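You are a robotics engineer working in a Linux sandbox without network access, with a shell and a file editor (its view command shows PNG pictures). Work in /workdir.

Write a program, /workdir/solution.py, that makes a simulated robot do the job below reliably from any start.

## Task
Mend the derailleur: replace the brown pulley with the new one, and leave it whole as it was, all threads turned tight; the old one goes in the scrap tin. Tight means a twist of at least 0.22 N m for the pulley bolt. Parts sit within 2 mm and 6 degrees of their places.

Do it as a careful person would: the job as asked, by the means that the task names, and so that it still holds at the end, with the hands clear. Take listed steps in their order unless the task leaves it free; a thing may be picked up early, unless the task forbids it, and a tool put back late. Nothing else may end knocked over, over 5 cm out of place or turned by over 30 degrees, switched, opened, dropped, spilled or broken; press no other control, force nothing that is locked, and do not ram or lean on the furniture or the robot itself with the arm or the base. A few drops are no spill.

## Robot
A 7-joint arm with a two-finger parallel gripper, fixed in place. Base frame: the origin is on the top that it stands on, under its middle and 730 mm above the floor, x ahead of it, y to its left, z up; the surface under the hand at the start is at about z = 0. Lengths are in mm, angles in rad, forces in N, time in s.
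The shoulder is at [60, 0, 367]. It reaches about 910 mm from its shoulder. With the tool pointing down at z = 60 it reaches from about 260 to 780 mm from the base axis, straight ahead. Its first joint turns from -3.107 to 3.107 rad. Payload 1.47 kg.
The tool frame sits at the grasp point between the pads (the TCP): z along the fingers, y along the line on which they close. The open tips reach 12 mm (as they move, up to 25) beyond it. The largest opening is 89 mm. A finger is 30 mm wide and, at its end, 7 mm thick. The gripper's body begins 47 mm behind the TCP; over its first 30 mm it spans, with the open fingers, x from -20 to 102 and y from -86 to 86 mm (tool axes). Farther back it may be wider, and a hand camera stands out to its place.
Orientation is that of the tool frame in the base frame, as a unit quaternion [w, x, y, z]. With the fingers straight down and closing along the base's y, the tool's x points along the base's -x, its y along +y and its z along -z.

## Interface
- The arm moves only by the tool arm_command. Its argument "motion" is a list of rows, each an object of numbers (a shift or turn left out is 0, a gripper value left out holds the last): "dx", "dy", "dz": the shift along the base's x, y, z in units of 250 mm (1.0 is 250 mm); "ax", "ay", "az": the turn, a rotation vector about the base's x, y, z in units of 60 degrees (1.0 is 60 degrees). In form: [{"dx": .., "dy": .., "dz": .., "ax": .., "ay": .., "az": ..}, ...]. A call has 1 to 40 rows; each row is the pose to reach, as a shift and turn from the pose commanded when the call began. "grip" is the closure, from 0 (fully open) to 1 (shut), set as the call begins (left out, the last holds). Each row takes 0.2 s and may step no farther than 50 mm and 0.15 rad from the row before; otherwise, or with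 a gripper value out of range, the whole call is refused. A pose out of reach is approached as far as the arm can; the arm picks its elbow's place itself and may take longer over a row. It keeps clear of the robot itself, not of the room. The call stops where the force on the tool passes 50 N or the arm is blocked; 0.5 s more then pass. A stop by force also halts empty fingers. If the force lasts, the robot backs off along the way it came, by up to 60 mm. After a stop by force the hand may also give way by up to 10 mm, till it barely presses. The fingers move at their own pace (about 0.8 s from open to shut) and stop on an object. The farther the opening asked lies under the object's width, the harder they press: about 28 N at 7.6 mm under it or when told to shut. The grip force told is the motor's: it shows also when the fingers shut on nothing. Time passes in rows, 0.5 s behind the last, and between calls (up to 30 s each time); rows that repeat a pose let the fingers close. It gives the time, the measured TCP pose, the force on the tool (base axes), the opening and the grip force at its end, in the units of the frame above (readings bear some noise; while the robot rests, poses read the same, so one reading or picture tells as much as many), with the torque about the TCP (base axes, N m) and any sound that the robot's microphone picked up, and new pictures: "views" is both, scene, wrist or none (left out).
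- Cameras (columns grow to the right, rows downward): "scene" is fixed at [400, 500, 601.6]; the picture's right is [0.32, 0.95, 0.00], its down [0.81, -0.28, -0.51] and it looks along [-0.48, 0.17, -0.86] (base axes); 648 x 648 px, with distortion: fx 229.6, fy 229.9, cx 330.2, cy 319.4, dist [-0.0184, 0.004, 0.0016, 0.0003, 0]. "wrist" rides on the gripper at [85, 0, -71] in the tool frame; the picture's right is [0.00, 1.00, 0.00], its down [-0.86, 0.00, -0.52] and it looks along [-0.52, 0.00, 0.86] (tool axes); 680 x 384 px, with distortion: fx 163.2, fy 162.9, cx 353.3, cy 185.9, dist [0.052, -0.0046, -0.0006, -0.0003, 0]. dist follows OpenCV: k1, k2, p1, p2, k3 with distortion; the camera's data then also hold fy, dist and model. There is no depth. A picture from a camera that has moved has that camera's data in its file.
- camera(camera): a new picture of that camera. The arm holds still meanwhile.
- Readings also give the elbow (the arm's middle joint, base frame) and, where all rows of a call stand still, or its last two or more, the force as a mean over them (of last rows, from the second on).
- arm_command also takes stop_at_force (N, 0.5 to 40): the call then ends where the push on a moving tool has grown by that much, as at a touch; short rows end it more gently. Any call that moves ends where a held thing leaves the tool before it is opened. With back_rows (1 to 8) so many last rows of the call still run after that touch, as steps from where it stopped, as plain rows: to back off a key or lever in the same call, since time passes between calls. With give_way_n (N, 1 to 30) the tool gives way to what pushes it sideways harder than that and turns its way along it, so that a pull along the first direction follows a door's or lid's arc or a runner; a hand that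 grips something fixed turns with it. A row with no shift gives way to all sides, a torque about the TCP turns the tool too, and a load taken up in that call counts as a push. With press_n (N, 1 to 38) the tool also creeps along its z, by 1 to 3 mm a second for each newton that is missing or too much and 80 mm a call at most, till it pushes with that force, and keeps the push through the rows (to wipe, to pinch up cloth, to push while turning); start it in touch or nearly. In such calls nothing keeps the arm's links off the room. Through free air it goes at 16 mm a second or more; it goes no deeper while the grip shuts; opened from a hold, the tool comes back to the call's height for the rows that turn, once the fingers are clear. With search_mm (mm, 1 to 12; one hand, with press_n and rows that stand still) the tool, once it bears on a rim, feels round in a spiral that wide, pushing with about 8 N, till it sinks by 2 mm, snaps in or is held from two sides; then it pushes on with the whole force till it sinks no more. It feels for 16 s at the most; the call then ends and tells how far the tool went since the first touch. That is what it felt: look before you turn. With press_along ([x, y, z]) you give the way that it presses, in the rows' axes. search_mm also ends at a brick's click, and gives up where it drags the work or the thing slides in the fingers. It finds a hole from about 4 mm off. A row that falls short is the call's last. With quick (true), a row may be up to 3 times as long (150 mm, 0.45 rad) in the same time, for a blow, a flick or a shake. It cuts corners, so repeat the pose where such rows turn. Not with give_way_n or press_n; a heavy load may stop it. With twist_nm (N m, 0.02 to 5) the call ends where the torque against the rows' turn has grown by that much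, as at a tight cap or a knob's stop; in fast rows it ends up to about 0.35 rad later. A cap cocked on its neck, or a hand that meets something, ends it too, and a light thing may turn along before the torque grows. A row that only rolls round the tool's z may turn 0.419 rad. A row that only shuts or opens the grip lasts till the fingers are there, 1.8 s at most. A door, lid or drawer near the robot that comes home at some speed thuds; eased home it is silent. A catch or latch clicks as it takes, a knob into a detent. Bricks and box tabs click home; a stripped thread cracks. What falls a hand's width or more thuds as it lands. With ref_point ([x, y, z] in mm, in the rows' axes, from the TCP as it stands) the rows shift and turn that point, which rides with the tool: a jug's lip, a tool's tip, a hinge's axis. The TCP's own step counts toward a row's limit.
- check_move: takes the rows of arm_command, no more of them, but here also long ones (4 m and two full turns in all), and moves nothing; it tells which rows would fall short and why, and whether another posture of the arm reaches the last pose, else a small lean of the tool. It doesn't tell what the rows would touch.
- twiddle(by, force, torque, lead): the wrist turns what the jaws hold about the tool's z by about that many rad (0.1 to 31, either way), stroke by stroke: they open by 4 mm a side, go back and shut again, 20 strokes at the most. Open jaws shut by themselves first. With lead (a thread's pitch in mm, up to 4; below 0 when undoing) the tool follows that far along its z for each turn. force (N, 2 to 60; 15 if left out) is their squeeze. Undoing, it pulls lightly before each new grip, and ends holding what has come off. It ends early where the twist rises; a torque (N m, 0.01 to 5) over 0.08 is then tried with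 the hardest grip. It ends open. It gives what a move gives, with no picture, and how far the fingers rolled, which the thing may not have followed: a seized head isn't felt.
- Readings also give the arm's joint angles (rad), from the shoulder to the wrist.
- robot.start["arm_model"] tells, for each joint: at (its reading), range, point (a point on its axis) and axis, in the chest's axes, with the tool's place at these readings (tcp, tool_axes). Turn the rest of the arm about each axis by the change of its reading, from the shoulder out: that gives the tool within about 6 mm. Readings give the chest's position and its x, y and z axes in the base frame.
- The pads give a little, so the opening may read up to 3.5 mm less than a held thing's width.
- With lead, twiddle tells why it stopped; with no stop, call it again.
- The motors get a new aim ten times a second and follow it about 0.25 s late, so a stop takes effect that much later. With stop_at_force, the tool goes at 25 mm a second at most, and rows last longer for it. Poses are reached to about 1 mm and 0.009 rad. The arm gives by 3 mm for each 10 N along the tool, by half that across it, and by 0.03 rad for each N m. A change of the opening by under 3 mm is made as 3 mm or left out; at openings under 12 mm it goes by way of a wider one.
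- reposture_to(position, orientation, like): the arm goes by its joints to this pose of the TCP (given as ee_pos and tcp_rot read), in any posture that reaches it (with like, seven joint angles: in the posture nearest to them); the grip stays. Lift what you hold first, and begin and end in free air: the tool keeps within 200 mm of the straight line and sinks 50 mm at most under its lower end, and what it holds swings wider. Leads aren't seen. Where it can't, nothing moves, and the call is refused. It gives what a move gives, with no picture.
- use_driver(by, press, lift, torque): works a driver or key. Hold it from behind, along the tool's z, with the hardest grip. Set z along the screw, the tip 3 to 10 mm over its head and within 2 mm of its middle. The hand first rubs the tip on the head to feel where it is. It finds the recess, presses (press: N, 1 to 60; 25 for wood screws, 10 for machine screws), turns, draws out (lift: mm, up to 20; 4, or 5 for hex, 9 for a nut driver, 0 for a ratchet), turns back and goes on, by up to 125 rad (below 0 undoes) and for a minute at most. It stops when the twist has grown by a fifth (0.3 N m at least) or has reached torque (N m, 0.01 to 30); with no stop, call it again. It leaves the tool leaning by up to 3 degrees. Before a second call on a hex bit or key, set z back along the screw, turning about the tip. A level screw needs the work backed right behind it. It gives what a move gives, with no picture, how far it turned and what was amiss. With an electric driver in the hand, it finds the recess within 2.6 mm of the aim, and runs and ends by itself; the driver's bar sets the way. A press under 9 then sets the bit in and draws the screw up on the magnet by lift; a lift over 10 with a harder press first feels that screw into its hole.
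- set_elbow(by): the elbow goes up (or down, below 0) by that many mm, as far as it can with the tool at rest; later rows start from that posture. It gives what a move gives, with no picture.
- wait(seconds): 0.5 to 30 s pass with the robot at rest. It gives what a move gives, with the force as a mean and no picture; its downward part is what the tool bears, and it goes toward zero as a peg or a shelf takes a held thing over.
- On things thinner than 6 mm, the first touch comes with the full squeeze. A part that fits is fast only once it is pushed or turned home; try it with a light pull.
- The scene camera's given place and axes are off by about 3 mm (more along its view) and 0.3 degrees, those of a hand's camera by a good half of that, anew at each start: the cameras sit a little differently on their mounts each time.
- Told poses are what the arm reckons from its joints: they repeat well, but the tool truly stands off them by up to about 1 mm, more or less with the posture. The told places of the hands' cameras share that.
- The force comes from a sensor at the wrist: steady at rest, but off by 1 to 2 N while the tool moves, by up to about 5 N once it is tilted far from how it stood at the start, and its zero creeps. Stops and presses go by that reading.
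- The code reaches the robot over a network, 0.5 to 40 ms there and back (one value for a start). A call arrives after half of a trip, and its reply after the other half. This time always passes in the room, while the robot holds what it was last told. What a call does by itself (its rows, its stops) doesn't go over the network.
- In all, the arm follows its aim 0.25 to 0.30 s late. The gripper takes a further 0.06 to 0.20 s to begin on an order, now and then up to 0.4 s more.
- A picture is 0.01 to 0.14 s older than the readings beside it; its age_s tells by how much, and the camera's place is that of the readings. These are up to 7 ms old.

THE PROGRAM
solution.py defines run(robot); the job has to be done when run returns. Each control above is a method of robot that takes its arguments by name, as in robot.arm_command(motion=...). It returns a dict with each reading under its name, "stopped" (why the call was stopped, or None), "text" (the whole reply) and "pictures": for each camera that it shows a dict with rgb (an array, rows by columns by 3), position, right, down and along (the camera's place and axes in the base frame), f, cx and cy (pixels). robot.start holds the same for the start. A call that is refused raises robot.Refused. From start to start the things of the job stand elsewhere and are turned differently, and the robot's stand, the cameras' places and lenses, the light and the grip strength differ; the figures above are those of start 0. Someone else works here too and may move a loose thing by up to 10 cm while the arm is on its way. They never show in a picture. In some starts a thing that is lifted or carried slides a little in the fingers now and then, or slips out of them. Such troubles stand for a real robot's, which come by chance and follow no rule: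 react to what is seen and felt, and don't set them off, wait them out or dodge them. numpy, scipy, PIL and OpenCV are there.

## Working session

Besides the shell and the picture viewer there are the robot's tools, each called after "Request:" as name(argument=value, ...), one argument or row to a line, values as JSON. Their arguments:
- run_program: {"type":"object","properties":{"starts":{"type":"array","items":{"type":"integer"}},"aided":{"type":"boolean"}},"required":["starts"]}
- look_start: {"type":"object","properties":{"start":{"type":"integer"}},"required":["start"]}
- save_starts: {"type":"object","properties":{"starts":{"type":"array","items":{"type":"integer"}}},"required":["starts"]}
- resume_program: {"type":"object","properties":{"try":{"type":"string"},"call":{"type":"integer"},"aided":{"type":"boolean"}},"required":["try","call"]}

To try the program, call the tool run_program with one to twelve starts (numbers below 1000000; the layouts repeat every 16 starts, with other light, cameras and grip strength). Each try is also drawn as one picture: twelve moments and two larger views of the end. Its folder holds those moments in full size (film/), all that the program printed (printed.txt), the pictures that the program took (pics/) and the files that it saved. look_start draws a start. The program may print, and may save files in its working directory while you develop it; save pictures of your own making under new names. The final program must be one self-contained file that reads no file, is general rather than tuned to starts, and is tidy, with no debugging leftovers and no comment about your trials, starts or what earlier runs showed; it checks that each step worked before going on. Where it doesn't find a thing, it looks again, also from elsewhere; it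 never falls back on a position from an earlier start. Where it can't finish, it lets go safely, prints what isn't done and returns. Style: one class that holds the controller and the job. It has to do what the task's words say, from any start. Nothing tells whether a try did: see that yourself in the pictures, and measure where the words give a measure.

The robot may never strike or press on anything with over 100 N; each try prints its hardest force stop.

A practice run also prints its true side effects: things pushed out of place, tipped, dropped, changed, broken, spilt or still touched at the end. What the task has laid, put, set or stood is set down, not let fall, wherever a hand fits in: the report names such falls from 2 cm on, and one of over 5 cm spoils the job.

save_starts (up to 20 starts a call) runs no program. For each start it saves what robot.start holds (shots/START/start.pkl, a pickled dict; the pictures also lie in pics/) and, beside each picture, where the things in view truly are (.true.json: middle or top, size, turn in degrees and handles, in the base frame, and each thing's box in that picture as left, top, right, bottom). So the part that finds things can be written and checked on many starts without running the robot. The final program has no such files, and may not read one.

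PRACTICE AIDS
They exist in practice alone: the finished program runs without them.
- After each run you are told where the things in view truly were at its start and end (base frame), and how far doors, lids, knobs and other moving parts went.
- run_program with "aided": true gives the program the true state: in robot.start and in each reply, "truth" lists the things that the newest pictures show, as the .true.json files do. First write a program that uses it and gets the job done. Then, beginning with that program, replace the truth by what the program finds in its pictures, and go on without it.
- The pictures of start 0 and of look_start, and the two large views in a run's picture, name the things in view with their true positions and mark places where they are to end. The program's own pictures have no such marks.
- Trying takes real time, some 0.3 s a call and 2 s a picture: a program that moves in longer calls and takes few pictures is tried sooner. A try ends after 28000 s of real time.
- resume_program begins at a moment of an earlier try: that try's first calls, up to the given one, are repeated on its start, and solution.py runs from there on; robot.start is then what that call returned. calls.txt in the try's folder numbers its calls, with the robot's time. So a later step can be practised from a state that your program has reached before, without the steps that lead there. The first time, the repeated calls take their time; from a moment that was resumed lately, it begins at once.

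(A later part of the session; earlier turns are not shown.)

View /workdir/v/a.png

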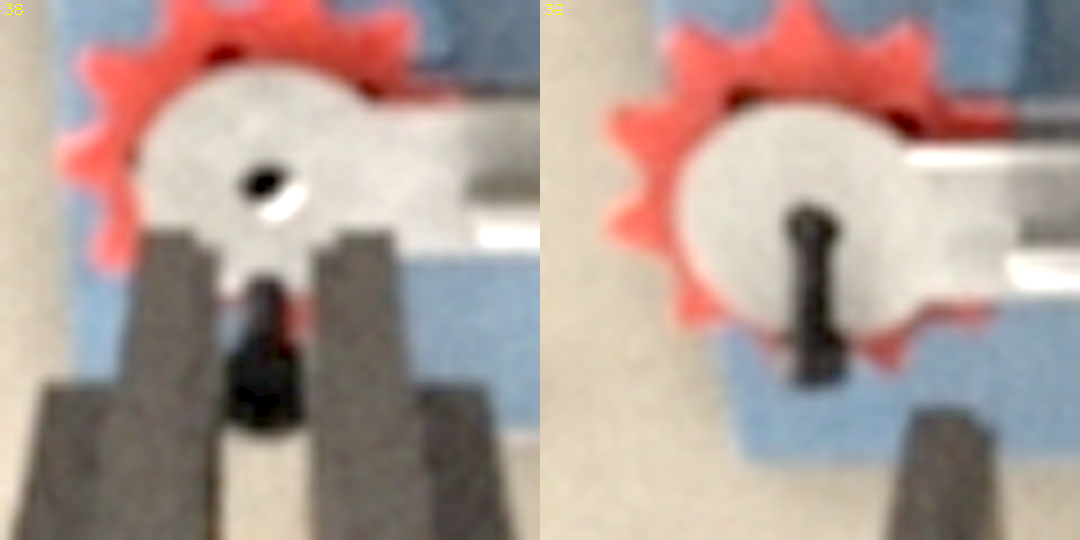

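```bash
cd /workdir; ls; ls dev; wc -l dev/*.py; cat dev/vis.py
```

```text
__pycache__
dev
pics
runs
shots
solution.py
start0
v
base.py
build.sh
cal.pkl
cal.py
cal2.pkl
data.py
debug.py
exp.py
geo.py
job.py
job_v2.py
job_v3.py
lg.sh
mont.py
resume.py
slides.py
sum.py
t1.py
t10.py
t11.py
t12.py
t13.py
t14.py
t15.py
t2.py
t3.py
t4.py
t5.py
t6.py
t7.py
t8.py
t9.py
tr.py
vis.py
vis_v2.py
vis_v3.py
zoom.py
   117 dev/base.py
    44 dev/cal.py
     6 dev/data.py
    82 dev/debug.py
    30 dev/exp.py
    28 dev/geo.py
   705 dev/job.py
   689 dev/job_v2.py
   694 dev/job_v3.py
    13 dev/mont.py
     8 dev/resume.py
    13 dev/slides.py
    34 dev/sum.py
    44 dev/t1.py
    18 dev/t10.py
    29 dev/t11.py
    17 dev/t12.py
    12 dev/t13.py
    18 dev/t14.py
    22 dev/t15.py
    17 dev/t2.py
    33 dev/t3.py
    35 dev/t4.py
    20 dev/t5.py
    21 dev/t6.py
    16 dev/t7.py
    28 dev/t8.py
    17 dev/t9.py
    10 dev/tr.py
   285 dev/vis.py
   282 dev/vis_v2.py
   278 dev/vis_v3.py
    14 dev/zoom.py
  3679 total
import cv2
import numpy as np
from scipy.spatial.transform import Rotation

X, Y, Z = np.eye(3)
rad = np.radians
norm = np.linalg.norm


# Geometry. A pose is a pair (position, rotation matrix) in the base frame.

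def unit(a):
    return a / np.maximum(norm(a, axis=-1, keepdims=True), 1e-9)


def turn(vector):
    return Rotation.from_rotvec(vector).as_matrix()


def rotvec(matrix):
    return Rotation.from_matrix(matrix).as_rotvec()


def wrap(angle, period=2 * np.pi):
    return (angle + period / 2) % period - period / 2


def heading(R):
    return np.arctan2(R[1, 0], R[0, 0])


def down(yaw):
    """The tool pointing straight down with its x along this heading."""
    return turn(yaw * Z) @ np.diag([1.0, -1.0, -1.0])


def spot(pose, x=0.0, y=0.0, z=0.0):
    return pose[0] + pose[1] @ [x, y, z]


# Outlines. Each row is a point on the rim of an upright prism: x, y, top, its outward normal (3),
# the bottom (seen instead of the top on the camera's side) and the tint (3) that fades outward.

ANY, DARK = np.zeros(3), np.full(3, -0.58)
BLUE, RED, GREEN = np.array([-0.75, 0, 0.75]), np.array([0.75, -0.75, 0]), np.array([-0.45, 0.85, -0.4])
YELLOW, BROWN = np.array([0.45, 0.35, -0.8]), np.array([0.75, 0, -0.75])


def outline(xy, normals, top, bottom, tint):
    n = np.ones((len(xy), 1))
    return np.hstack([xy, n * top, unit(np.array(normals, float)), n * 0, n * bottom, n * tint, n * 0])


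def rounded(shape, radius):
    return shape + radius * np.eye(11)[10]


def circle(x, radius, top, bottom, tint, arc=(0, 360)):
    n = max(5, int(radius * rad(arc[1] - arc[0]) / 1.2))
    angles = rad(arc[0] + (np.arange(n) + 0.5) / n * (arc[1] - arc[0]))
    rays = np.column_stack([np.cos(angles), np.sin(angles)])
    return outline([x, 0] + radius * rays, rays, top, bottom, tint)


def line(a, b, top, bottom, tint):
    a, b = np.array(a, float), np.array(b, float)
    n = max(4, int(norm(b - a) / 2.5))
    points = a + np.outer((np.arange(n) + 0.5) / n, b - a)
    return outline(points, np.tile((b - a)[::-1] * [1, -1], (n, 1)), top, bottom, tint)


def rectangle(x0, x1, y0, y1, top, bottom, tint, corner=3):
    sides = (((x0 + corner, y0), (x1 - corner, y0)), ((x1, y0 + corner), (x1, y1 - corner)),
             ((x1 - corner, y1), (x0 + corner, y1)), ((x0, y1 - corner), (x0, y0 + corner)))
    return np.vstack([line(a, b, top, bottom, tint) for a, b in sides])


def teeth(tint):
    """The rim of an eleven-tooth pulley."""
    phase, radius, slant = np.array([(-0.16, 21.2, -50), (0.16, 21.2, 50), (0.33, 19.3, 28), (0.5, 18.8, 0),
                                     (0.67, 19.3, -28)]).T
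    angles = ((np.arange(11)[:, None] + phase) * TOOTH).ravel()
    facing = angles + np.tile(rad(slant), 11)
    return outline(np.tile(radius, 11)[:, None] * np.column_stack([np.cos(angles), np.sin(angles)]),
                   np.column_stack([np.cos(facing), np.sin(facing)]), 5.6, 4.5, tint)


def flanks(radius, low, high):
    """The sides of a dark rod as the hand's camera sees it in the hand."""
    return np.vstack([outline([[0, side * radius]], [[0, side]], z, z, DARK)
                      for z in np.linspace(low, high, 5) for side in (-1, 1)])


def shifted(shape, x=0.0, z=0.0):
    return shape + [x, 0, z, 0, 0, 0, z, 0, 0, 0, 0]


TOOTH = 2 * np.pi / 11
BOARD, SEAT, PLATE_SEAT, AXLE = 9.0, 64.0, 70.0, 34.0
BOLT_TIGHT, BOLT_LOOSE, HEAD_TOP, PITCH = 61.0, 64.4, 80.0, 0.8
STAND = rectangle(-115, 65, -40, 75, 19, 15, BLUE)
PLATE_RIM = np.vstack([circle(AXLE, 14, 5, 5, ANY, (-130, 130)), circle(-AXLE, 14, 5, 5, ANY, (50, 310)),
                       line((20, 9), (-20, 9), 5, np.nan, ANY), line((-20, -9), (20, -9), 5, np.nan, ANY)])
PLATE = np.vstack([PLATE_RIM] + [circle(x, 2.3, 5, 5, DARK) for x in (AXLE, -AXLE)] * 2)
HEAD = circle(0, 4, 19, 14, DARK)
SEATED_PLATE = shifted(PLATE_RIM, z=PLATE_SEAT)
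CAGE = np.vstack([SEATED_PLATE, shifted(HEAD, AXLE, BOLT_TIGHT), shifted(HEAD, -AXLE, BOLT_TIGHT)])
EMPTY_SEAT = circle(AXLE, 17, SEAT, SEAT - 1, -BLUE, (-140, 140))
HUBS = np.vstack([circle(AXLE, 8, 71.8, 71, -RED), circle(-AXLE, 8, 71.8, 71.8, -DARK)])
NEW_PULLEY = np.vstack([teeth(RED), circle(0, 8, 7.8, 6, -RED)])
OLD_PULLEY = np.vstack([teeth(BROWN), circle(0, 8, 7.8, 6, -BROWN)])
HANDLE = rounded(rectangle(-30, 30, -4, 4, 86, 76, YELLOW, 1), 4)
BLOCK = rectangle(-20, 20, -20, 20, 43.5, 12, BROWN)
RACK = rectangle(-39.6, 39.6, -13.6, 13.6, 19, 12, BROWN)
TIN = rectangle(-54.5, 54.5, -42.5, 42.5, 24.5, 4.5, GREEN, 10)
HELD_BOLT = np.vstack([flanks(2.1, 2, 8)] + [circle(0, 3.6, 19, 19, DARK, (125, 235))] * 2)
HELD_PLATE = circle(AXLE, 14, 5, 5, ANY, (-130, 130))
HANDLE_END = rounded(line((30, -4), (30, 4), 86, 76, ANY), 4)
KEY_TIP = np.vstack([flanks(2.1, 1, 9), circle(0, 2.1, 0, 0, DARK, (-50, 50))])


# Pictures.

def project(view, points):
    q = (np.asarray(points, float) - view["eye"]) @ view["axes"]
    x, y = np.moveaxis(np.clip(q[..., :2] / np.maximum(q[..., 2:], 1.0), -2.6, 2.6), -1, 0)
    k1, k2, p1, p2, k3 = view["dist"]
    r2 = np.minimum(x * x + y * y, 6.5)
    gain = 1 + r2 * (k1 + r2 * (k2 + r2 * k3))
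    return np.stack([view["f"] * (x * gain + 2 * p1 * x * y + p2 * (r2 + 2 * x * x)) + view["cx"],
                     view["fy"] * (y * gain + p1 * (r2 + 2 * y * y) + 2 * p2 * x * y) + view["cy"]], -1)


def inside(view, pixels):
    return np.all((pixels > 3) & (pixels < np.array(view["rgb"].shape[1::-1]) - 4), -1)


def sample(image, pixels):
    return cv2.remap(image, pixels.astype(np.float32), None, cv2.INTER_CUBIC, borderMode=cv2.BORDER_REPLICATE)


def make_view(picture, tool, mount):
    """A picture with its camera's true place, and its colours as linear light and as logarithms."""
    level = picture["rgb"].astype(np.float32) / np.float32(np.median(picture["rgb"]))
    return dict(picture, tool=tool, eye=np.array(picture["position"]) + tool[1] @ mount,
                axes=np.array([picture["right"], picture["down"], picture["along"]]).T,
                light=cv2.GaussianBlur(level ** 2.2, (0, 0), 0.6),
                log=np.log(cv2.GaussianBlur(level, (0, 0), 0.7) + 0.15))


def reframe(view, pose):
    """The same view with its camera told in the frame of this pose."""
    return dict(view, eye=(view["eye"] - pose[0]) @ pose[1], axes=pose[1].T @ view["axes"])


def plan(view, centre, half, scale):
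    """The level plane through centre as seen from above: log colours, where they are seen, and the points."""
    steps = np.arange(-half, half + 1) * scale
    points = centre + steps[None, :, None] * X + steps[:, None, None] * Y
    pixels = project(view, points)
    return sample(view["log"], pixels), inside(view, pixels), points


def silhouette(view, shape, pose):
    """The outline's points, normals and tints as this camera would see them."""
    p, R = pose
    eye, points, normals = (view["eye"] - p) @ R, shape[:, :3].copy(), shape[:, 3:6]
    near = np.sum((eye - points) * normals, 1) > 0
    points[near, 2] = shape[near, 6]
    points += shape[:, 10:] * unit(np.cross(np.cross(Z, normals), eye - points))
    keep = np.isfinite(points[:, 2])
    return points[keep] @ R.T + p, normals[keep] @ R.T, shape[keep, 7:10]


def edge_field(log, seen, tint, blur):
    """Two maps that agree with an outline's normals where it lies on edges of this tint."""
    log = cv2.GaussianBlur(log, (0, 0), blur)
    gx, gy = (-cv2.Sobel(log, -1, *order) / 8 for order in ((1, 0), (0, 1)))
    if tint.any():
        a, b = gx @ tint, gy @ tint
        size = np.hypot(a, b)
        size = np.hypot(size, 2.5 * np.percentile(size[seen], 35) + 0.012)
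    else:
        a, b = np.sum(gx * gx - gy * gy, 2), np.sum(2 * gx * gy, 2)
        size = np.sum(gx * gx + gy * gy, 2)
        size = size + (2 * np.sqrt(np.percentile(size[seen], 25)) + 0.008) ** 2
    return [(m * seen / size).astype(np.float32) for m in (a, b)]


def search(view, shape, near, radius, yaws, count=1):
    """The best places for an upright shape round near, as (score, pose); a full match scores about 0.9."""
    extent = norm(shape[:, :2], axis=1).max()
    scale = float(np.clip(max(extent / 40, radius / 170), 0.5, 2.5))
    level = near + np.median(shape[:, 2]) * Z
    kernels = []
    for yaw in yaws:
        points, normals, tints = silhouette(view, shape, (near, turn(yaw * Z)))
        rays = points - view["eye"]
        flat = view["eye"] + rays * ((level - view["eye"])[2] / rays[:, 2:])
        kernels.append((np.rint((flat - level)[:, :2] / scale).astype(int), heading_of(normals), tints))
    k = max(np.abs(cells).max() for cells, _, _ in kernels)
    half = int(radius / scale) + 1
    log, seen, points = plan(view, level, half + k, scale)
    if seen.sum() < 50:
        return [(0.0, (near, turn(yaws[0] * Z)))]
    fields = [(tint, edge_field(log, seen, tint, 1.0)) for tint in np.unique(shape[:, 7:10], axis=0)]
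    scores = np.zeros((len(yaws), 2 * half + 1, 2 * half + 1), np.float32)
    for score, (cells, angles, tints) in zip(scores, kernels):
        for tint, maps in fields:
            mine = np.all(tints == tint, 1)
            for field, wave in zip(maps, (np.cos, np.sin)):
                kernel = np.zeros((2 * k + 1, 2 * k + 1), np.float32)
                np.add.at(kernel, (cells[mine, 1] + k, cells[mine, 0] + k), wave(angles[mine] * (1 if tint.any() else 2)))
                score += cv2.matchTemplate(field, kernel, cv2.TM_CCORR) / len(cells)
    places = points[k:-k, k:-k] + near - level
    best, found = scores.max(0), []
    for _ in range(count):
        i, j = np.unravel_index(np.argmax(best), best.shape)
        found.append((float(best[i, j]), (places[i, j], turn(yaws[np.argmax(scores[:, i, j])] * Z))))
        best[norm(places - places[i, j], axis=2) < extent] = -1
    return found


def heading_of(vectors):
    return np.arctan2(vectors[..., 1], vectors[..., 0])


def measure_edges(view, shape, pose, span):
    """For each outline point: where it is, how its pixel moves with it, the way to the nearest edge and its weight."""
    points, normals, tints = silhouette(view, shape, pose)
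    at = project(view, points)
    out = unit(project(view, points + 0.2 * np.cross(pose[1][:, 2], normals)) - at)[:, ::-1] * [1, -1]
    out *= np.sign(np.sum(out * (project(view, points + 0.2 * normals) - at), 1))[:, None]
    steps = np.arange(-span - 0.75, span + 0.76, 0.25)
    coarse = span > 2
    profile = sample(view["log" if coarse else "light"], at[:, None] + steps[None, :, None] * out[:, None])
    fall, steps = profile[:, :-4] - profile[:, 4:], steps[3:-3]
    strength = np.where(tints.any(1)[:, None], np.einsum("nsc,nc->ns", fall, tints), norm(fall, axis=2))
    before, here, after = strength[:, :-2], strength[:, 1:-1], strength[:, 2:]
    peaks = np.where((here >= before) & (here > after), np.maximum(here, 0), 0)
    pick = np.arange(len(at)), np.argmax(peaks * np.exp(-0.5 * (steps / span) ** 2), 1)
    offset = steps[pick[1]] + np.clip(0.125 * (before - after)[pick] / np.minimum((before - 2 * here + after)[pick], -1e-6), -0.2, 0.2)
    contrast = peaks[pick] * (3 if coarse else 1 / (profile.mean((1, 2)) + 0.15))
    slopes = np.column_stack([np.sum((project(view, points + 0.1 * e) - at) * out, 1) / 0.1 for e in np.eye(3)])
    return points, slopes, offset, inside(view, at) * contrast ** 2 / (contrast ** 2 + 0.15 ** 2)


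def refine(views, shape, pose, freedom=(5, 5, 0, 0, 0, 0.1), spans=(3, 2, 1.5, 1.5), mount_freedom=0.0):
    """Fits a pose to the edges, within freedom along and about its own axes, and so the camera's mount if asked.

    Gives the pose, the share of the outline that lies on edges and the mount's shift."""
    p, R = pose
    prior = np.diag(1 / np.maximum(np.r_[freedom, [mount_freedom] * 3], 1e-5) ** 2)
    total = np.zeros(9)
    for span in spans:
        rows, offsets, weights = [], [], []
        for view in views:
            tool = view["tool"][1]
            points, slopes, offset, weight = measure_edges(dict(view, eye=view["eye"] + tool @ total[6:]), shape, (p, R), span)
            rows.append(np.hstack([slopes @ R, np.cross(points - p, slopes) @ R, -slopes @ tool]))
            offsets.append(offset)
            weights.append(weight)
        A, b, w = np.vstack(rows), np.concatenate(offsets), np.concatenate(weights)
        step = np.zeros(9)
        for _ in range(6):
            trust = w / (1 + ((b - A @ step) / (0.3 * span)) ** 2) / 0.6 ** 2
            step = np.linalg.solve(A.T @ (A * trust[:, None]) + prior, A.T @ (trust * b) - prior @ total)
        p, R, total = p + R @ step[:3], R @ turn(step[3:6]), total + step
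    return (p, R), float(np.mean((w > 0.3) & (np.abs(b - A @ step) < 0.7))), total[6:]


def free_place(view, wanted, axis, clearance):
    """The nearest place to wanted where the bare board lies clear on both sides of a stroke of +-axis, or None."""
    log, seen, points = plan(view, wanted, 70, 2.0)
    log = cv2.GaussianBlur(log, (0, 0), 1.5)
    hue = log - log.mean(2, keepdims=True)
    grey = seen & (norm(hue, axis=2) < 0.25)
    if not grey.any():
        return None
    bare = (seen & (norm(hue - np.median(hue[grey], 0), axis=2) < 0.08)
            & (np.abs(log[..., 1] - np.median(log[grey, 1])) < 0.5))
    room = 2.0 * cv2.distanceTransform(np.pad(bare[1:-1, 1:-1], 1).astype(np.uint8), cv2.DIST_L2, 5)
    fits = np.all([np.roll(room, np.rint(t * axis[1::-1] / 2).astype(int), (0, 1)) > clearance
                   for t in (-1, -0.5, 0, 0.5, 1)], 0)
    return min(points[fits], key=lambda p: norm(p - wanted)) if fits.any() else None
```

```bash
cd /workdir; cat dev/job.py
```

```text
# The arm.

SHOULDER = np.array([60.0, 0.0, 367.0])
CLEAR = 112.0
TIGHT = 0.35


def finger_reach(opening):
    """How far the fingertips stand beyond the TCP."""
    return np.sqrt(55 ** 2 - (opening / 2 - 9.03) ** 2) - 30.04


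def bearing(p):
    return heading_of(p - SHOULDER)


def stretch(p, R):
    """The distance from the shoulder to the wrist with the tool at this pose."""
    out = unit((p - SHOULDER) * [1, 1, 0])
    return norm(p - 247 * R[:, 2] - 76 * unit(out - (out @ R[:, 2]) * R[:, 2]) - SHOULDER)


def leaning(yaw, *points):
    """The tool at this heading, leaning about its closing line just enough to reach all the points."""
    for lean in rad(np.arange(0, 31)):
        for R in (down(yaw) @ turn(side * lean * Y) for side in (1, -1)):
            if all(stretch(p, R) < 630 for p in points):
                return R
    raise RuntimeError("a place is out of reach")


def nearest(yaw, period, wanted):
    return wanted + wrap(yaw - wanted, period)


# Things to find: outline, heights at which it may rest, turn after which it looks the same.
THINGS = {
    "stand": (STAND, [0], 2 * np.pi),
    "key": (HANDLE, [13], np.pi),
    "block": (BLOCK, [0], np.pi / 2),
    "rack": (RACK, [0], np.pi),
    "tin": (TIN, [BOARD], np.pi),
    "new pulley": (NEW_PULLEY, [19, BOARD], TOOTH),
    "old pulley": (OLD_PULLEY, [BOARD, 19], TOOTH),
    "plate": (PLATE, [BOARD, 19], np.pi),
}


class Mechanic:
    """Replaces the derailleur's brown pulley."""

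    def __init__(self, robot):
        self.robot, self.reply = robot, robot.start
        self.aim, self.landings = self.tool, 0
        self.mount = np.zeros(3)
        self.places = {}
        self.held = None
        self.seat, self.hub_top = None, None

    def log(self, *words):
        pass

    # Moving.

    @property
    def tool(self):
        w, x, y, z = self.reply["tcp_rot"]
        return np.array(self.reply["ee_pos"], float), Rotation.from_quat([x, y, z, w]).as_matrix()

    def call(self, control, **arguments):
        """Runs a control that leaves the tool where it sees fit; gives why it stopped."""
        self.reply = getattr(self.robot, control)(**arguments)
        self.aim, self.landings = self.tool, 0
        return self.reply["stopped"]

    def move(self, p=None, R=None, step=40.0, rest=0, **options):
        """Goes straight to a pose, rolling the way that the last joint allows; tells whether it got there."""
        p0, R0 = self.aim
        p, R = p0 if p is None else p, R0 if R is None else R
        spin = self.reply["joint angles"][6] - wrap(bearing(p) - heading(R)) + wrap(bearing(p) - bearing(p0))
        spin = nearest(heading(R) - heading(R0), 2 * np.pi, spin if norm(rotvec(R @ R0.T)) > 0.3 else 0)
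        tilt = rotvec(turn(-spin * Z) @ R @ R0.T)
        count = int(max(1, np.ceil(norm(p - p0) / step), np.ceil(np.hypot(spin, norm(tilt)) / 0.135)))
        if count + rest > 40:
            return (self.move((p + p0) / 2, turn(spin / 2 * Z) @ turn(tilt / 2) @ R0, step, **options)
                    and self.move(p, R, step, rest, **options))
        rows = [np.r_[(p - p0) * t / 250, rotvec(turn(spin * t * Z) @ turn(tilt * t)) / rad(60)]
                for t in np.minimum(np.arange(1, count + rest + 1) / count, 1)]
        motion = [dict(zip(("dx", "dy", "dz", "ax", "ay", "az"), map(float, row))) for row in rows]
        self.reply = self.robot.arm_command(motion=motion, **options)
        now = self.tool
        if self.reply["stopped"] or norm(now[0] - p) > 6:
            self.aim, self.landings = now, 0
            return False
        # The arm's own aim is not told, so it is taken as the running mean of where the tool lands.
        self.landings += 1
        share = 1 / min(self.landings, 3) if norm(p - p0) > 6 else 0
        self.aim = p + share * (now[0] - p), turn(share * rotvec(now[1] @ R.T)) @ R
        return True

    def overhang(self):
        """How far the fingers or their load hang below the TCP."""
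        return max(25.0, self.held[1][0][2] if self.held else 0)

    def rise(self):
        p = self.aim[0]
        if p[2] < CLEAR + self.overhang() - 3:
            self.move(np.r_[p[:2], CLEAR + self.overhang()])
        self.check_hold()

    def travel(self, p, R, **options):
        """Goes to a pose by way of a height at which the hand clears the work."""
        self.rise()
        level = max(CLEAR + self.overhang(), p[2])
        if self.aim[0][2] > level + 60 or level > p[2] + 3:
            self.move(np.r_[p[:2], max(level, self.aim[0][2])], R)
            self.check_hold()
        arrived = self.move(p, R, **options)
        self.check_hold()
        return arrived

    def set_opening(self, width):
        self.reply = self.robot.arm_command(motion=[{}], grip=float(np.clip(1 - width / 89, 0, 1)))

    def press(self, force):
        """Goes down till the tool bears with this force and gives the height of the TCP."""
        for _ in range(5):
            before = self.tool[0][2]
            self.call("arm_command", motion=[{}] * 6, press_n=force, press_along=[0, 0, -1])
            self.check_hold()
            if before - self.tool[0][2] < 1.5 or self.reply["force"][2] > force / 2:
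                break
        return self.tool[0][2]

    # Seeing.

    def picture(self):
        self.move(rest=1, views="wrist")
        return make_view(self.reply["pictures"]["wrist"], self.tool, self.mount)

    def look_from(self, p, R):
        self.travel(p, R)
        return self.picture()

    def look_at(self, point, yaw, back=45.0, side=0.0):
        """A picture from just clear of the work, with the point ahead of the fingers."""
        p = np.r_[spot((point, down(yaw)), -back, side)[:2], CLEAR + self.overhang()]
        return self.look_from(p, leaning(yaw, p))

    def spot_in_both(self, name, views, near, radius):
        """The best place of a thing on which two views agree, as (score, pose)."""
        shape, levels, period = THINGS[name]
        yaws = self.cage_yaw() + rad(np.arange(-60, 61, 6)) if name == "stand" else np.arange(0, period, rad(6))
        best = 0.0, None
        for level in levels:
            for _, pose in search(views[0], shape, near * [1, 1, 0] + level * Z, radius, yaws, 5):
                score, pose = search(views[0], shape, pose[0], 14, yaws)[0]
                score = min(score, search(views[1], shape, pose[0], 4, heading(pose[1]) + rad([-3, 0, 3]))[0][0])
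                if score > best[0]:
                    best = score, pose
        return best

    def find_stand(self):
        """Looks round from high up till it sees the stand with the cage on it."""
        start = self.aim[0]
        self.move(np.r_[start[:2], max(start[2], 370)])
        self.call("set_elbow", by=200)
        first = bearing(start)
        for angle in first + rad([0, 25, -25, 50, -50, 75, -75, -100, -125, -150]):
            p = np.r_[spot((SHOULDER, down(angle)), 470)[:2], 370]
            while abs(wrap(angle - bearing(self.aim[0]))) > 0.9:
                between = bearing(self.aim[0]) + 0.8 * np.sign(wrap(angle - bearing(self.aim[0])))
                self.move(np.r_[spot((SHOULDER, down(between)), 470)[:2], 370], down(between))
            view = self.look_from(p, down(angle))
            for _, rough in search(view, STAND, view["eye"] * [1, 1, 0], 420, rad(np.arange(0, 180, 6)), 3):
                for flip in (0, np.pi):
                    R = rough[1] @ turn(flip * Z)
                    score, pose = search(view, STAND, spot(rough, -25, 17.5) - R @ [-25, 17.5, 0], 12, heading(R) + rad(np.arange(-6, 7, 2)))[0]
                    cage = search(view, CAGE, pose[0], 5, [heading(pose[1])])[0][0]
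                    self.log("stand?", score, cage, pose[0])
                    if score > 0.6 and cage > 0.45:
                        self.places["stand"] = pose
                        return
        raise RuntimeError("the derailleur is not to be seen")

    def survey(self, *names):
        """Finds things anywhere round the stand, from two places high above it."""
        centre = self.places["stand"][0]
        yaw = bearing(centre)
        missing = list(names)
        for ahead, side in ((30, 0), (30, 170), (30, -170), (-90, 0)):
            views = []
            for shift in (-45, 45):
                p = spot((centre, down(yaw)), ahead, side + shift, -340)
                self.rise()
                self.move(np.r_[self.aim[0][:2], max(self.aim[0][2], 340)])
                views.append(self.look_from(p, leaning(yaw, p)))
            for name in list(missing):
                score, pose = self.spot_in_both(name, views, views[0]["eye"], 420)
                self.log("survey", name, score, pose and pose[0])
                if score > 0.6:
                    self.places[name] = pose
                    missing.remove(name)
            if not missing:
                self.move(np.r_[centre[:2], 340], down(yaw))
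                return
        raise RuntimeError("not to be seen: " + ", ".join(missing))

    def match(self, view, shape, pose, radius=6.0, spread=4.0, freedom=(5, 5, 0, 0, 0, 0.1), least=0.5, name=""):
        """The pose of a shape near this one, or None where it isn't there."""
        yaws = heading(pose[1]) + rad(np.arange(-spread, spread + 0.1, 2))
        score, found = search(view, shape, pose[0], radius, yaws)[0]
        found, share, _ = refine([view], shape, found, freedom)
        self.log("match", name, score, share, found[0][:2], (found[0] - pose[0])[:2], np.degrees(wrap(heading(found[1]) - heading(pose[1]))))
        return found if score > least else None

    def locate(self, name, yaw, **vantage):
        """Looks closely at a thing, following it if it has been moved; gives its pose and the picture."""
        for _ in range(4):
            view = self.look_at(self.places[name][0], yaw, **vantage)
            pose = self.match(view, THINGS[name][0], self.places[name], 8, 8, least=0.45, name=name)
            if pose:
                self.places[name] = pose
                return pose, view
            self.survey(name)
        raise RuntimeError(f"the {name} does not stay in sight")

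    def locate_cage(self, shape, yaw, **vantage):
        """The stand's pose, sharpened on this outline of what sits on it; gives the picture too."""
        for _ in range(3):
            stand, view = self.locate("stand", yaw, **vantage)
            pose = self.match(view, shape, stand, 3, 2, least=0.4, name="cage")
            if pose:
                return pose, view
        raise RuntimeError("the cage does not look as it should")

    def cage_yaw(self, quarters=0):
        """The heading from the black pulley to the brown one, turned by so many quarter turns."""
        return heading(self.places["stand"][1]) + quarters * np.pi / 2

    def calibrate(self):
        """Finds how the hand's camera sits by rolling the hand over the cage."""
        cage, view = self.locate_cage(CAGE, self.cage_yaw(), back=20)
        views = [view] + [self.look_at(cage[0], self.cage_yaw(k), back=20) for k in (-2, -1)]
        for _ in range(2):
            cage, share, shift = refine([dict(v, eye=v["eye"] + v["tool"][1] @ self.mount) for v in views],
                                        CAGE, cage, spans=(5, 3, 2, 1.5, 1.5), mount_freedom=2.0)
            self.mount = self.mount + shift
        self.log("mount", self.mount, share, cage[0])
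        if share < 0.5:
            raise RuntimeError("the cage plate does not fit its outline")
        self.places["stand"] = cage

    def feel(self, point):
        """The height of the surface at a point, under the shut fingertips."""
        self.rise()
        self.set_opening(0)
        self.travel(point + (finger_reach(0) + 7) * Z, down(self.cage_yaw(-1)), stop_at_force=8)
        height = self.press(4) - finger_reach(0)
        self.log("feel", point, height, self.reply["force"])
        self.move(self.aim[0] + 15 * Z)
        return height

    # Holding. self.held is (name, pose in the tool's frame, opening).

    def held_pose(self, tool):
        p, R = self.held[1]
        return tool[0] + tool[1] @ p, tool[1] @ R

    def note_hold(self, name, pose, tool, width):
        self.held = name, ((pose[0] - tool[0]) @ tool[1], tool[1].T @ pose[1]), width
        self.log("   hold", name, self.held[1][0], np.degrees(rotvec(self.held[1][1] @ down(0))))

    def check_hold(self):
        if self.held and abs(self.reply["width"] - self.held[2]) > 2.5:
            name, self.held = self.held[0], None
            raise InterruptedError(f"the {name} slipped out of the fingers")

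    def inspect(self, view, shape, spread=0.0):
        """Corrects where the held part sits in the fingers. Far off along the line of sight means slid down."""
        p, R = self.held_pose(view["tool"])
        own = reframe(view, (p, R))
        yaws = rad(np.arange(-spread, spread + 0.1, 2))
        slides = np.arange(0, 10, 1.5)
        scores = np.array([search(own, shape, -slide * Z, 0.4, yaws)[0][0] for slide in slides])
        slid = scores[2:].max() > scores[:2].max() + 0.05
        score, pose = search(own, shape, -Z * slid * slides[np.argmax(scores)], 0.9, yaws)[0]
        shift, spin = refine([own], shape, pose, (0.4, 0.4, 2 * slid, 0, 0, rad(spread)))[0]
        self.log("inspect", scores, score, shift)
        if score > 0.5:
            self.note_hold(self.held[0], (p + R @ shift, R @ spin), view["tool"], self.held[2])

    def grasp(self, name, pose, p, R, width):
        """Goes down round a thing from just above it and shuts the fingers; tells whether they hold it."""
        if not self.move(p, R, step=12, stop_at_force=8):
            self.log("grasp stopped", self.reply["stopped"], self.tool[0] - p)
            return False
        before = self.tool
        self.set_opening(0)
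        self.log("grasp", name, before[0] - p, self.tool[0] - p, self.reply["width"], self.reply["force"], self.reply["finger_force"])
        if abs(self.reply["width"] - width) > 2:
            self.set_opening(width + 14)
            return False
        self.note_hold(name, pose, self.tool, self.reply["width"])
        return True

    def release(self, gap=12.0):
        self.move(self.aim[0] + 1.1 * Z)
        self.set_opening(self.held[2] + gap)
        self.held = None

    def tool_for(self, point, R):
        """Where the TCP must be, turned as R, for the held thing's base to be at this point."""
        return point - R @ self.held[1][0]

    def set_down(self, home, R):
        """Lowers the held thing's base to home till it bears; gives how far above home it stands."""
        p = self.tool_for(home, R)
        self.move(p + 5 * Z, R, step=12, stop_at_force=8)
        self.check_hold()
        gap = self.press(3) - p[2]
        self.log("set down", self.held[0], self.tool[0] - p, self.reply["force"])
        return gap

    def insert(self, home, R, depth):
        """Lowers the held thing's base to home, this far below a rim, dabbing round the rim till it goes in."""
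< truncated lines 329-382 >
...2], unit(spot(pose, z=81) - seen))) @ R
        self.log("inspect key", score, slide)
        self.note_hold("key", pose, view["tool"], self.held[2])

    def return_key(self):
        if not self.held:
            self.insist(self.take_key)
        block, view = self.locate("block", self.cage_yaw(), back=45, side=45)
        self.inspect_key(view)
        R = turn(self.cage_yaw() * Z) @ self.held[1][1].T
        view = self.look_from(self.tool_for(spot(block, z=44 + 16), R), R)
        self.inspect_key(view, with_tip=False)
        block = self.match(view, np.vstack([BLOCK] + [circle(0, 3, 44, 44, DARK)] * 3), block, 3, 2, name="block again")
        if not block or not self.insert(spot(block, z=13), R, 31):
            return False
        self.places["key"], self.places["block"] = self.held_pose(self.tool), block
        self.release(24)
        self.rise()
        return True

    def seat_key(self, end):
        """Sets the key into a bolt and turns it clockwise till a light twist shows that it has taken."""
        if not self.held:
            self.insist(self.take_key)
        R = down(self.cage_yaw(-1))
        cage, view = self.locate_cage(SEATED_PLATE, heading(R), back=20, side=-150)
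        self.inspect_key(view)
        if self.overhang() > 94:
            self.insist(self.return_key)
            return False
        view = self.look_from(self.tool_for(spot(cage, end * AXLE, 0, HEAD_TOP + 14), R), R)
        self.inspect_key(view, with_tip=False)
        cage = self.match(view, SEATED_PLATE, cage, 4, 2, least=0.4, name="cage again")
        if not cage or not self.move(self.tool_for(spot(cage, end * AXLE, 0, HEAD_TOP + 5), R), R, stop_at_force=8):
            return False
        self.log("key on", spot(cage, end * AXLE), self.held_pose(self.tool)[0])
        stopped = self.call("use_driver", by=14, press=10, lift=5, torque=0.15) or ""
        self.check_hold()
        self.log("drive", self.reply["t"], self.reply.get("turned"), stopped, self.held_pose(self.tool)[0], self.reply["moment"], np.degrees(rotvec(self.tool[1] @ down(heading(self.tool[1])).T)))
        return "twist" in stopped

    def roll_key(self, angle):
        """Rolls the seated key about its tip and gives the twist against it."""
        (p, R), tip, spin = self.aim, self.held_pose(self.aim)[0], turn(angle * Z)
        self.move(tip + spin @ (p - tip), spin @ R, rest=1)
        return -np.sign(angle) * self.reply["moment"][2]

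    def leave_bolt(self):
        self.log("leave", self.reply["force"], self.reply["moment"])
        self.move(self.aim[0] - 18 * self.aim[1][:, 2], step=6)
        self.rise()
        self.call("set_elbow", by=200)

    def loosen(self, end):
        """Rolls the seated key back till the wrist has felt the bolt give."""
        twists = [0.0]
        if self.seat_key(end):
            self.press(6)
            while len(twists) < 20 and (max(twists) < 0.12 or max(twists[-3:]) > 0.07):
                twists.append(self.roll_key(rad(6)))
            self.log("twists", twists)
            self.roll_key(rad(-6))
        self.leave_bolt()
        return max(twists) >= 0.12 and twists[-1] <= 0.07

    def tighten(self, end):
        """Rolls the seated key on till the wrist feels a tight bolt, then eases off."""
        twists = [0.0]
        if self.seat_key(end):
            self.press(6)
            while len(twists) < 35 and twists[-1] < TIGHT:
                twists.append(self.roll_key(rad(-1.5)))
            self.log("twists", twists)
            self.roll_key(rad(7))
        self.leave_bolt()
        return twists[-1] >= TIGHT

    # The bolts.

    def rack_hole(self, rack, end):
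        """Where the rack's hole for the bolt of this end of the cage lies along the rack."""
        return 20.0 * end * np.sign(rack[1][:, 0] @ self.places["stand"][1][:, 0])

    def bolt_hand(self, end):
        rack = self.places["rack"]
        points = spot(self.places["stand"], end * AXLE), spot(rack, self.rack_hole(rack, end))
        return leaning(self.cage_yaw(-1), *(p + z * Z for p in points for z in (40, 150)))

    def pinch_bolt(self, base, R, height):
        """Shuts the fingers on a standing bolt's head with their tips this high above its lower end."""
        p = base + (height + max(0, 15 * abs(R[2, 0]) - 1.2)) * Z - finger_reach(8) * R[:, 2]
        self.set_opening(18)
        self.travel(p + 11 * Z, R)
        return self.grasp("bolt", (base, turn(heading(R) * Z)), p, R, 8)

    def spin_bolt(self, end, way):
        """Runs a loose bolt out of its thread (way -1) or down into it (way 1) with the fingers; gives why it stopped."""
        R = down(self.cage_yaw(-1))
        cage, _ = self.locate_cage(SEATED_PLATE, heading(R), back=10)
        base = spot(cage, end * AXLE, 0, BOLT_LOOSE)
        if not self.pinch_bolt(base, R, 12.6 + way):
            return ""
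        p, self.held = self.aim[0], None
        for _ in range(3 - way):
            before = self.tool[0][2]
            stopped = self.call("twiddle", by=14 * way, lead=PITCH * way) or ""
            self.log("twiddle", self.reply["t"], stopped, before - base[2], self.tool[0] - base, self.reply["width"], self.reply["fingers rolled"])
            if "still held" in stopped:
                lifted = self.tool[0][2] - before + PITCH * self.reply["fingers rolled"] / (2 * np.pi)
                self.note_hold("bolt", (base + lifted * Z, turn(heading(self.tool[1]) * Z)), self.tool, self.reply["width"])
            if stopped:
                break
            self.move(p - 0.8 * max(way, 0) * Z, R)
        return stopped

    def draw_bolt(self):
        """Lifts the held bolt out of its hole, letting go of it if it sticks."""
        free = self.move(self.aim[0] + 16 * Z, step=4, stop_at_force=5)
        self.check_hold()
        if not free:
            self.release()
        return free

    def bolt_to_rack(self, end):
        R = self.bolt_hand(end)
        rack, _ = self.locate("rack", heading(R))
        if not self.held:
            if "too hard" in self.spin_bolt(end, -1):
                self.insist(self.loosen, end)
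                self.insist(self.return_key)
            if not self.held or not self.draw_bolt():
                return False
            self.rise()
            self.call("set_elbow", by=200)
        hole = self.rack_hole(rack, end)
        view = self.look_from(self.tool_for(spot(rack, hole, 0, 19 + 14), R), R)
        self.inspect(view, HELD_BOLT)
        rack = self.match(view, np.vstack([RACK] + [circle(hole, 3, 19, 19, DARK)] * 3), rack, 3, 2, name="rack again")
        if not rack or not self.insert(spot(rack, hole, 0, BOARD), R, 10):
            return False
        self.release()
        return True

    def bolt_from_rack(self, end):
        """Takes a bolt by its head, sets it upright if it leans in its hole, and draws it out."""
        R = self.bolt_hand(end)
        rack, view = self.locate("rack", heading(R))
        base = spot(rack, self.rack_hole(rack, end), 0, BOARD)
        bolt = self.match(view, HEAD, (base, rack[1]), 3, 0, (1, 1, 0, 0, 0, 0), name="bolt")
        if not bolt or not self.pinch_bolt(bolt[0], R, 12.2):
            return False
        if norm(bolt[0] - base) > 1:
            self.move(self.aim[0] + base - bolt[0])
        return self.draw_bolt()

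    def bolt_to_cage(self, end):
        R = self.bolt_hand(end)
        cage, _ = self.locate_cage(SEATED_PLATE, heading(R), back=10)
        if not self.held:
            self.insist(self.bolt_from_rack, end)
        view = self.look_from(self.tool_for(spot(cage, end * AXLE, 0, 75 + 20), R), R)
        self.inspect(view, HELD_BOLT)
        cage = self.match(view, SEATED_PLATE, cage, 3, 2, least=0.4, name="cage again")
        if not cage or not self.insert(spot(cage, end * AXLE, 0, BOLT_LOOSE), R, 10.6):
            return False
        self.release()
        return True

    def run_bolt_in(self, end):
        self.spin_bolt(end, 1)
        self.rise()
        self.call("set_elbow", by=200)
        return self.feel(spot(self.places["stand"], end * AXLE, 0, HEAD_TOP + 3)) < self.hub_top + 9.2

    # The plate and the pulleys.

    def pick_plate(self):
        yaw = nearest(heading(self.places["plate"][1]), np.pi, self.cage_yaw())
        plate, first = self.locate("plate", yaw, back=35)
        plate = plate[0], turn(nearest(heading(plate[1]), np.pi, yaw) * Z)
        R = down(heading(plate[1]))
        p = spot(plate, z=6.2 + finger_reach(4))
        self.set_opening(15)
        view = self.look_from(p + 16 * Z, R)
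        if not self.match(view, PLATE, plate, 3, 2, least=0.4, name="plate again") or not self.grasp("plate", plate, p, R, 4):
            return False
        self.move(p + 12 * Z, step=6)
        return True

    def bare_board(self, axis, clearance):
        """A free place on the board beside the stand."""
        stand = self.places["stand"]
        for x, y in ((-60, -85), (115, -40), (-60, -140)):
            wanted = spot(stand, x, y, BOARD)
            place = free_place(self.look_at(wanted, self.cage_yaw(-1), back=70), wanted, axis, clearance)
            self.log("bare board", wanted, place)
            if place is not None:
                return place
        raise RuntimeError("there is no room on the board")

    def plate_aside(self):
        stand = self.places["stand"]
        self.places.setdefault("plate", (spot(stand, z=PLATE_SEAT), stand[1]))
        place = self.bare_board(AXLE * stand[1][:, 0], 33)
        if not self.held:
            self.insist(self.pick_plate)
        R = down(self.cage_yaw())
        self.inspect(self.look_from(self.tool_for(place + 30 * Z, R), R), HELD_PLATE)
        if self.set_down(place, R) > 6:
            return False
        p, R = self.held_pose(self.tool)
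        self.places["plate"] = np.r_[p[:2], BOARD], R
        self.release()
        return True

    def plate_on(self):
        cage, _ = self.locate_cage(HUBS, self.cage_yaw(), back=35)
        if not self.held:
            self.insist(self.pick_plate)
        R = cage[1] @ self.held[1][1].T
        view = self.look_from(self.tool_for(spot(cage, z=PLATE_SEAT + 25), R), R)
        self.inspect(view, HELD_PLATE)
        if not self.match(view, STAND, self.places["stand"], 3, 2, name="stand again"):
            return False
        if not self.insert(spot(cage, z=PLATE_SEAT), R, 2):
            return False
        self.places["plate"] = spot(cage, z=PLATE_SEAT), cage[1]
        self.release()
        return all(self.feel(spot(cage, end * AXLE, 0, 75)) < self.hub_top + 3.8 for end in (1, -1))

    def pick_pulley(self, name, yaw):
        pulley, first = self.locate(name, yaw)
        shape = THINGS[name][0]
        R = leaning(nearest(heading(pulley[1]) + np.pi / 2, TOOTH / 2, yaw), pulley[0] + 20 * Z, pulley[0] + 120 * Z)
        grip = -1.5 * Z - (finger_reach(46) - 5.5) * (R[:, 2] + Z) + finger_reach(46) * Z
        self.set_opening(62)
        view = self.look_from(pulley[0] + grip + 25 * Z, R)
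        if not self.match(view, shape, pulley, 3, 2, name="pulley again"):
            return False
        self.log("pulley z", refine([first, view], shape, pulley, (5, 5, 3, 0, 0, 0.1))[0][0] - pulley[0])
        pulley = refine([first, view], shape, pulley, (5, 5, 0.4, 0, 0, 0.1))[0]
        if not self.grasp(name, pulley, pulley[0] + grip, R, 45.3):
            return False
        self.move(pulley[0] + grip + 14 * Z, step=7)
        return True

    def scrap_old_pulley(self):
        stand = self.places["stand"]
        self.places.setdefault("old pulley", (spot(stand, AXLE, 0, SEAT), stand[1]))
        yaw = nearest(heading(self.places["tin"][1]), np.pi, bearing(self.places["tin"][0]))
        tin, _ = self.locate("tin", yaw + np.pi / 2, back=45)
        if not self.held:
            self.insist(self.pick_pulley, "old pulley", self.cage_yaw())
        R = down(nearest(heading(tin[1]) + np.pi / 2, np.pi, bearing(tin[0])))
        view = self.look_from(self.tool_for(spot(tin, z=50), R), R)
        if not self.match(view, TIN, tin, 10, 6, least=0.4, name="tin again") or self.set_down(spot(tin, z=4), R) > 10:
            return False
        self.places["old pulley"] = spot(tin, z=4), self.held_pose(self.tool)[1]
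        self.release(10)
        return True

    def fit_new_pulley(self):
        yaw = self.cage_yaw()
        if norm(self.places["new pulley"][0] - spot(self.places["stand"], AXLE, 0, SEAT)) > 20:
            self.seat = self.locate_cage(EMPTY_SEAT, yaw, back=15)[0]
        cage = self.seat
        if not self.held:
            self.insist(self.pick_pulley, "new pulley", yaw + np.clip(wrap(bearing(self.places["new pulley"][0]) - yaw), -0.4, 0.4))
        wanted = yaw + np.clip(wrap(heading(self.aim[1]) - yaw), -0.4, 0.4)
        R = min((cage[1] @ turn(k * TOOTH * Z) @ self.held[1][1].T for k in range(11)), key=lambda R: abs(wrap(heading(R) - wanted)))
        view = self.look_from(self.tool_for(spot(cage, AXLE, 0, SEAT + 22), R), R)
        self.inspect(view, NEW_PULLEY, 10)
        R = turn(wrap(heading(cage[1]) - heading(R @ self.held[1][1]), TOOTH) * Z) @ R
        if not self.match(view, STAND, self.places["stand"], 3, 2, name="stand again"):
            return False
        if not self.insert(spot(cage, AXLE, 0, SEAT + 0.3), R, 2):
            return False
        self.places["new pulley"] = spot(cage, AXLE, 0, SEAT), cage[1]
        self.release(14)
        self.hub_top = self.feel(spot(cage, -AXLE, 0, 72))
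        return self.feel(spot(cage, AXLE, 0, 72)) < self.hub_top + 0.8

    # The job.

    def insist(self, step, *arguments):
        """Repeats a step till it has worked."""
        for _ in range(6):
            try:
                if step(*arguments):
                    return
                self.log("RETRY", step.__name__)
            except InterruptedError as slip:
                self.log("SLIP", slip, self.tool[0])
                print(slip)
                self.picture()
                self.rise()
        raise RuntimeError(step.__name__.replace("_", " ") + " does not work")

    def prepare(self):
        self.find_stand()
        self.survey("key", "rack", "tin", "new pulley")
        self.calibrate()
        return True

    def steps(self):
        return [(self.prepare,), (self.loosen, 1), (self.loosen, -1), (self.return_key,),
                (self.bolt_to_rack, 1), (self.bolt_to_rack, -1),
                (self.plate_aside,), (self.scrap_old_pulley,), (self.fit_new_pulley,), (self.plate_on,),
                (self.bolt_to_cage, 1), (self.run_bolt_in, 1), (self.bolt_to_cage, -1), (self.run_bolt_in, -1),
                (self.tighten, 1), (self.tighten, -1), (self.return_key,)]

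    def work(self):
        for step in self.steps():
            self.insist(*step)
        self.move(np.r_[self.aim[0][:2], 220])


def run(robot):
    mechanic = Mechanic(robot)
    try:
        mechanic.work()
        print("Done.")
    except RuntimeError as error:
        print("Not done:", error)
```

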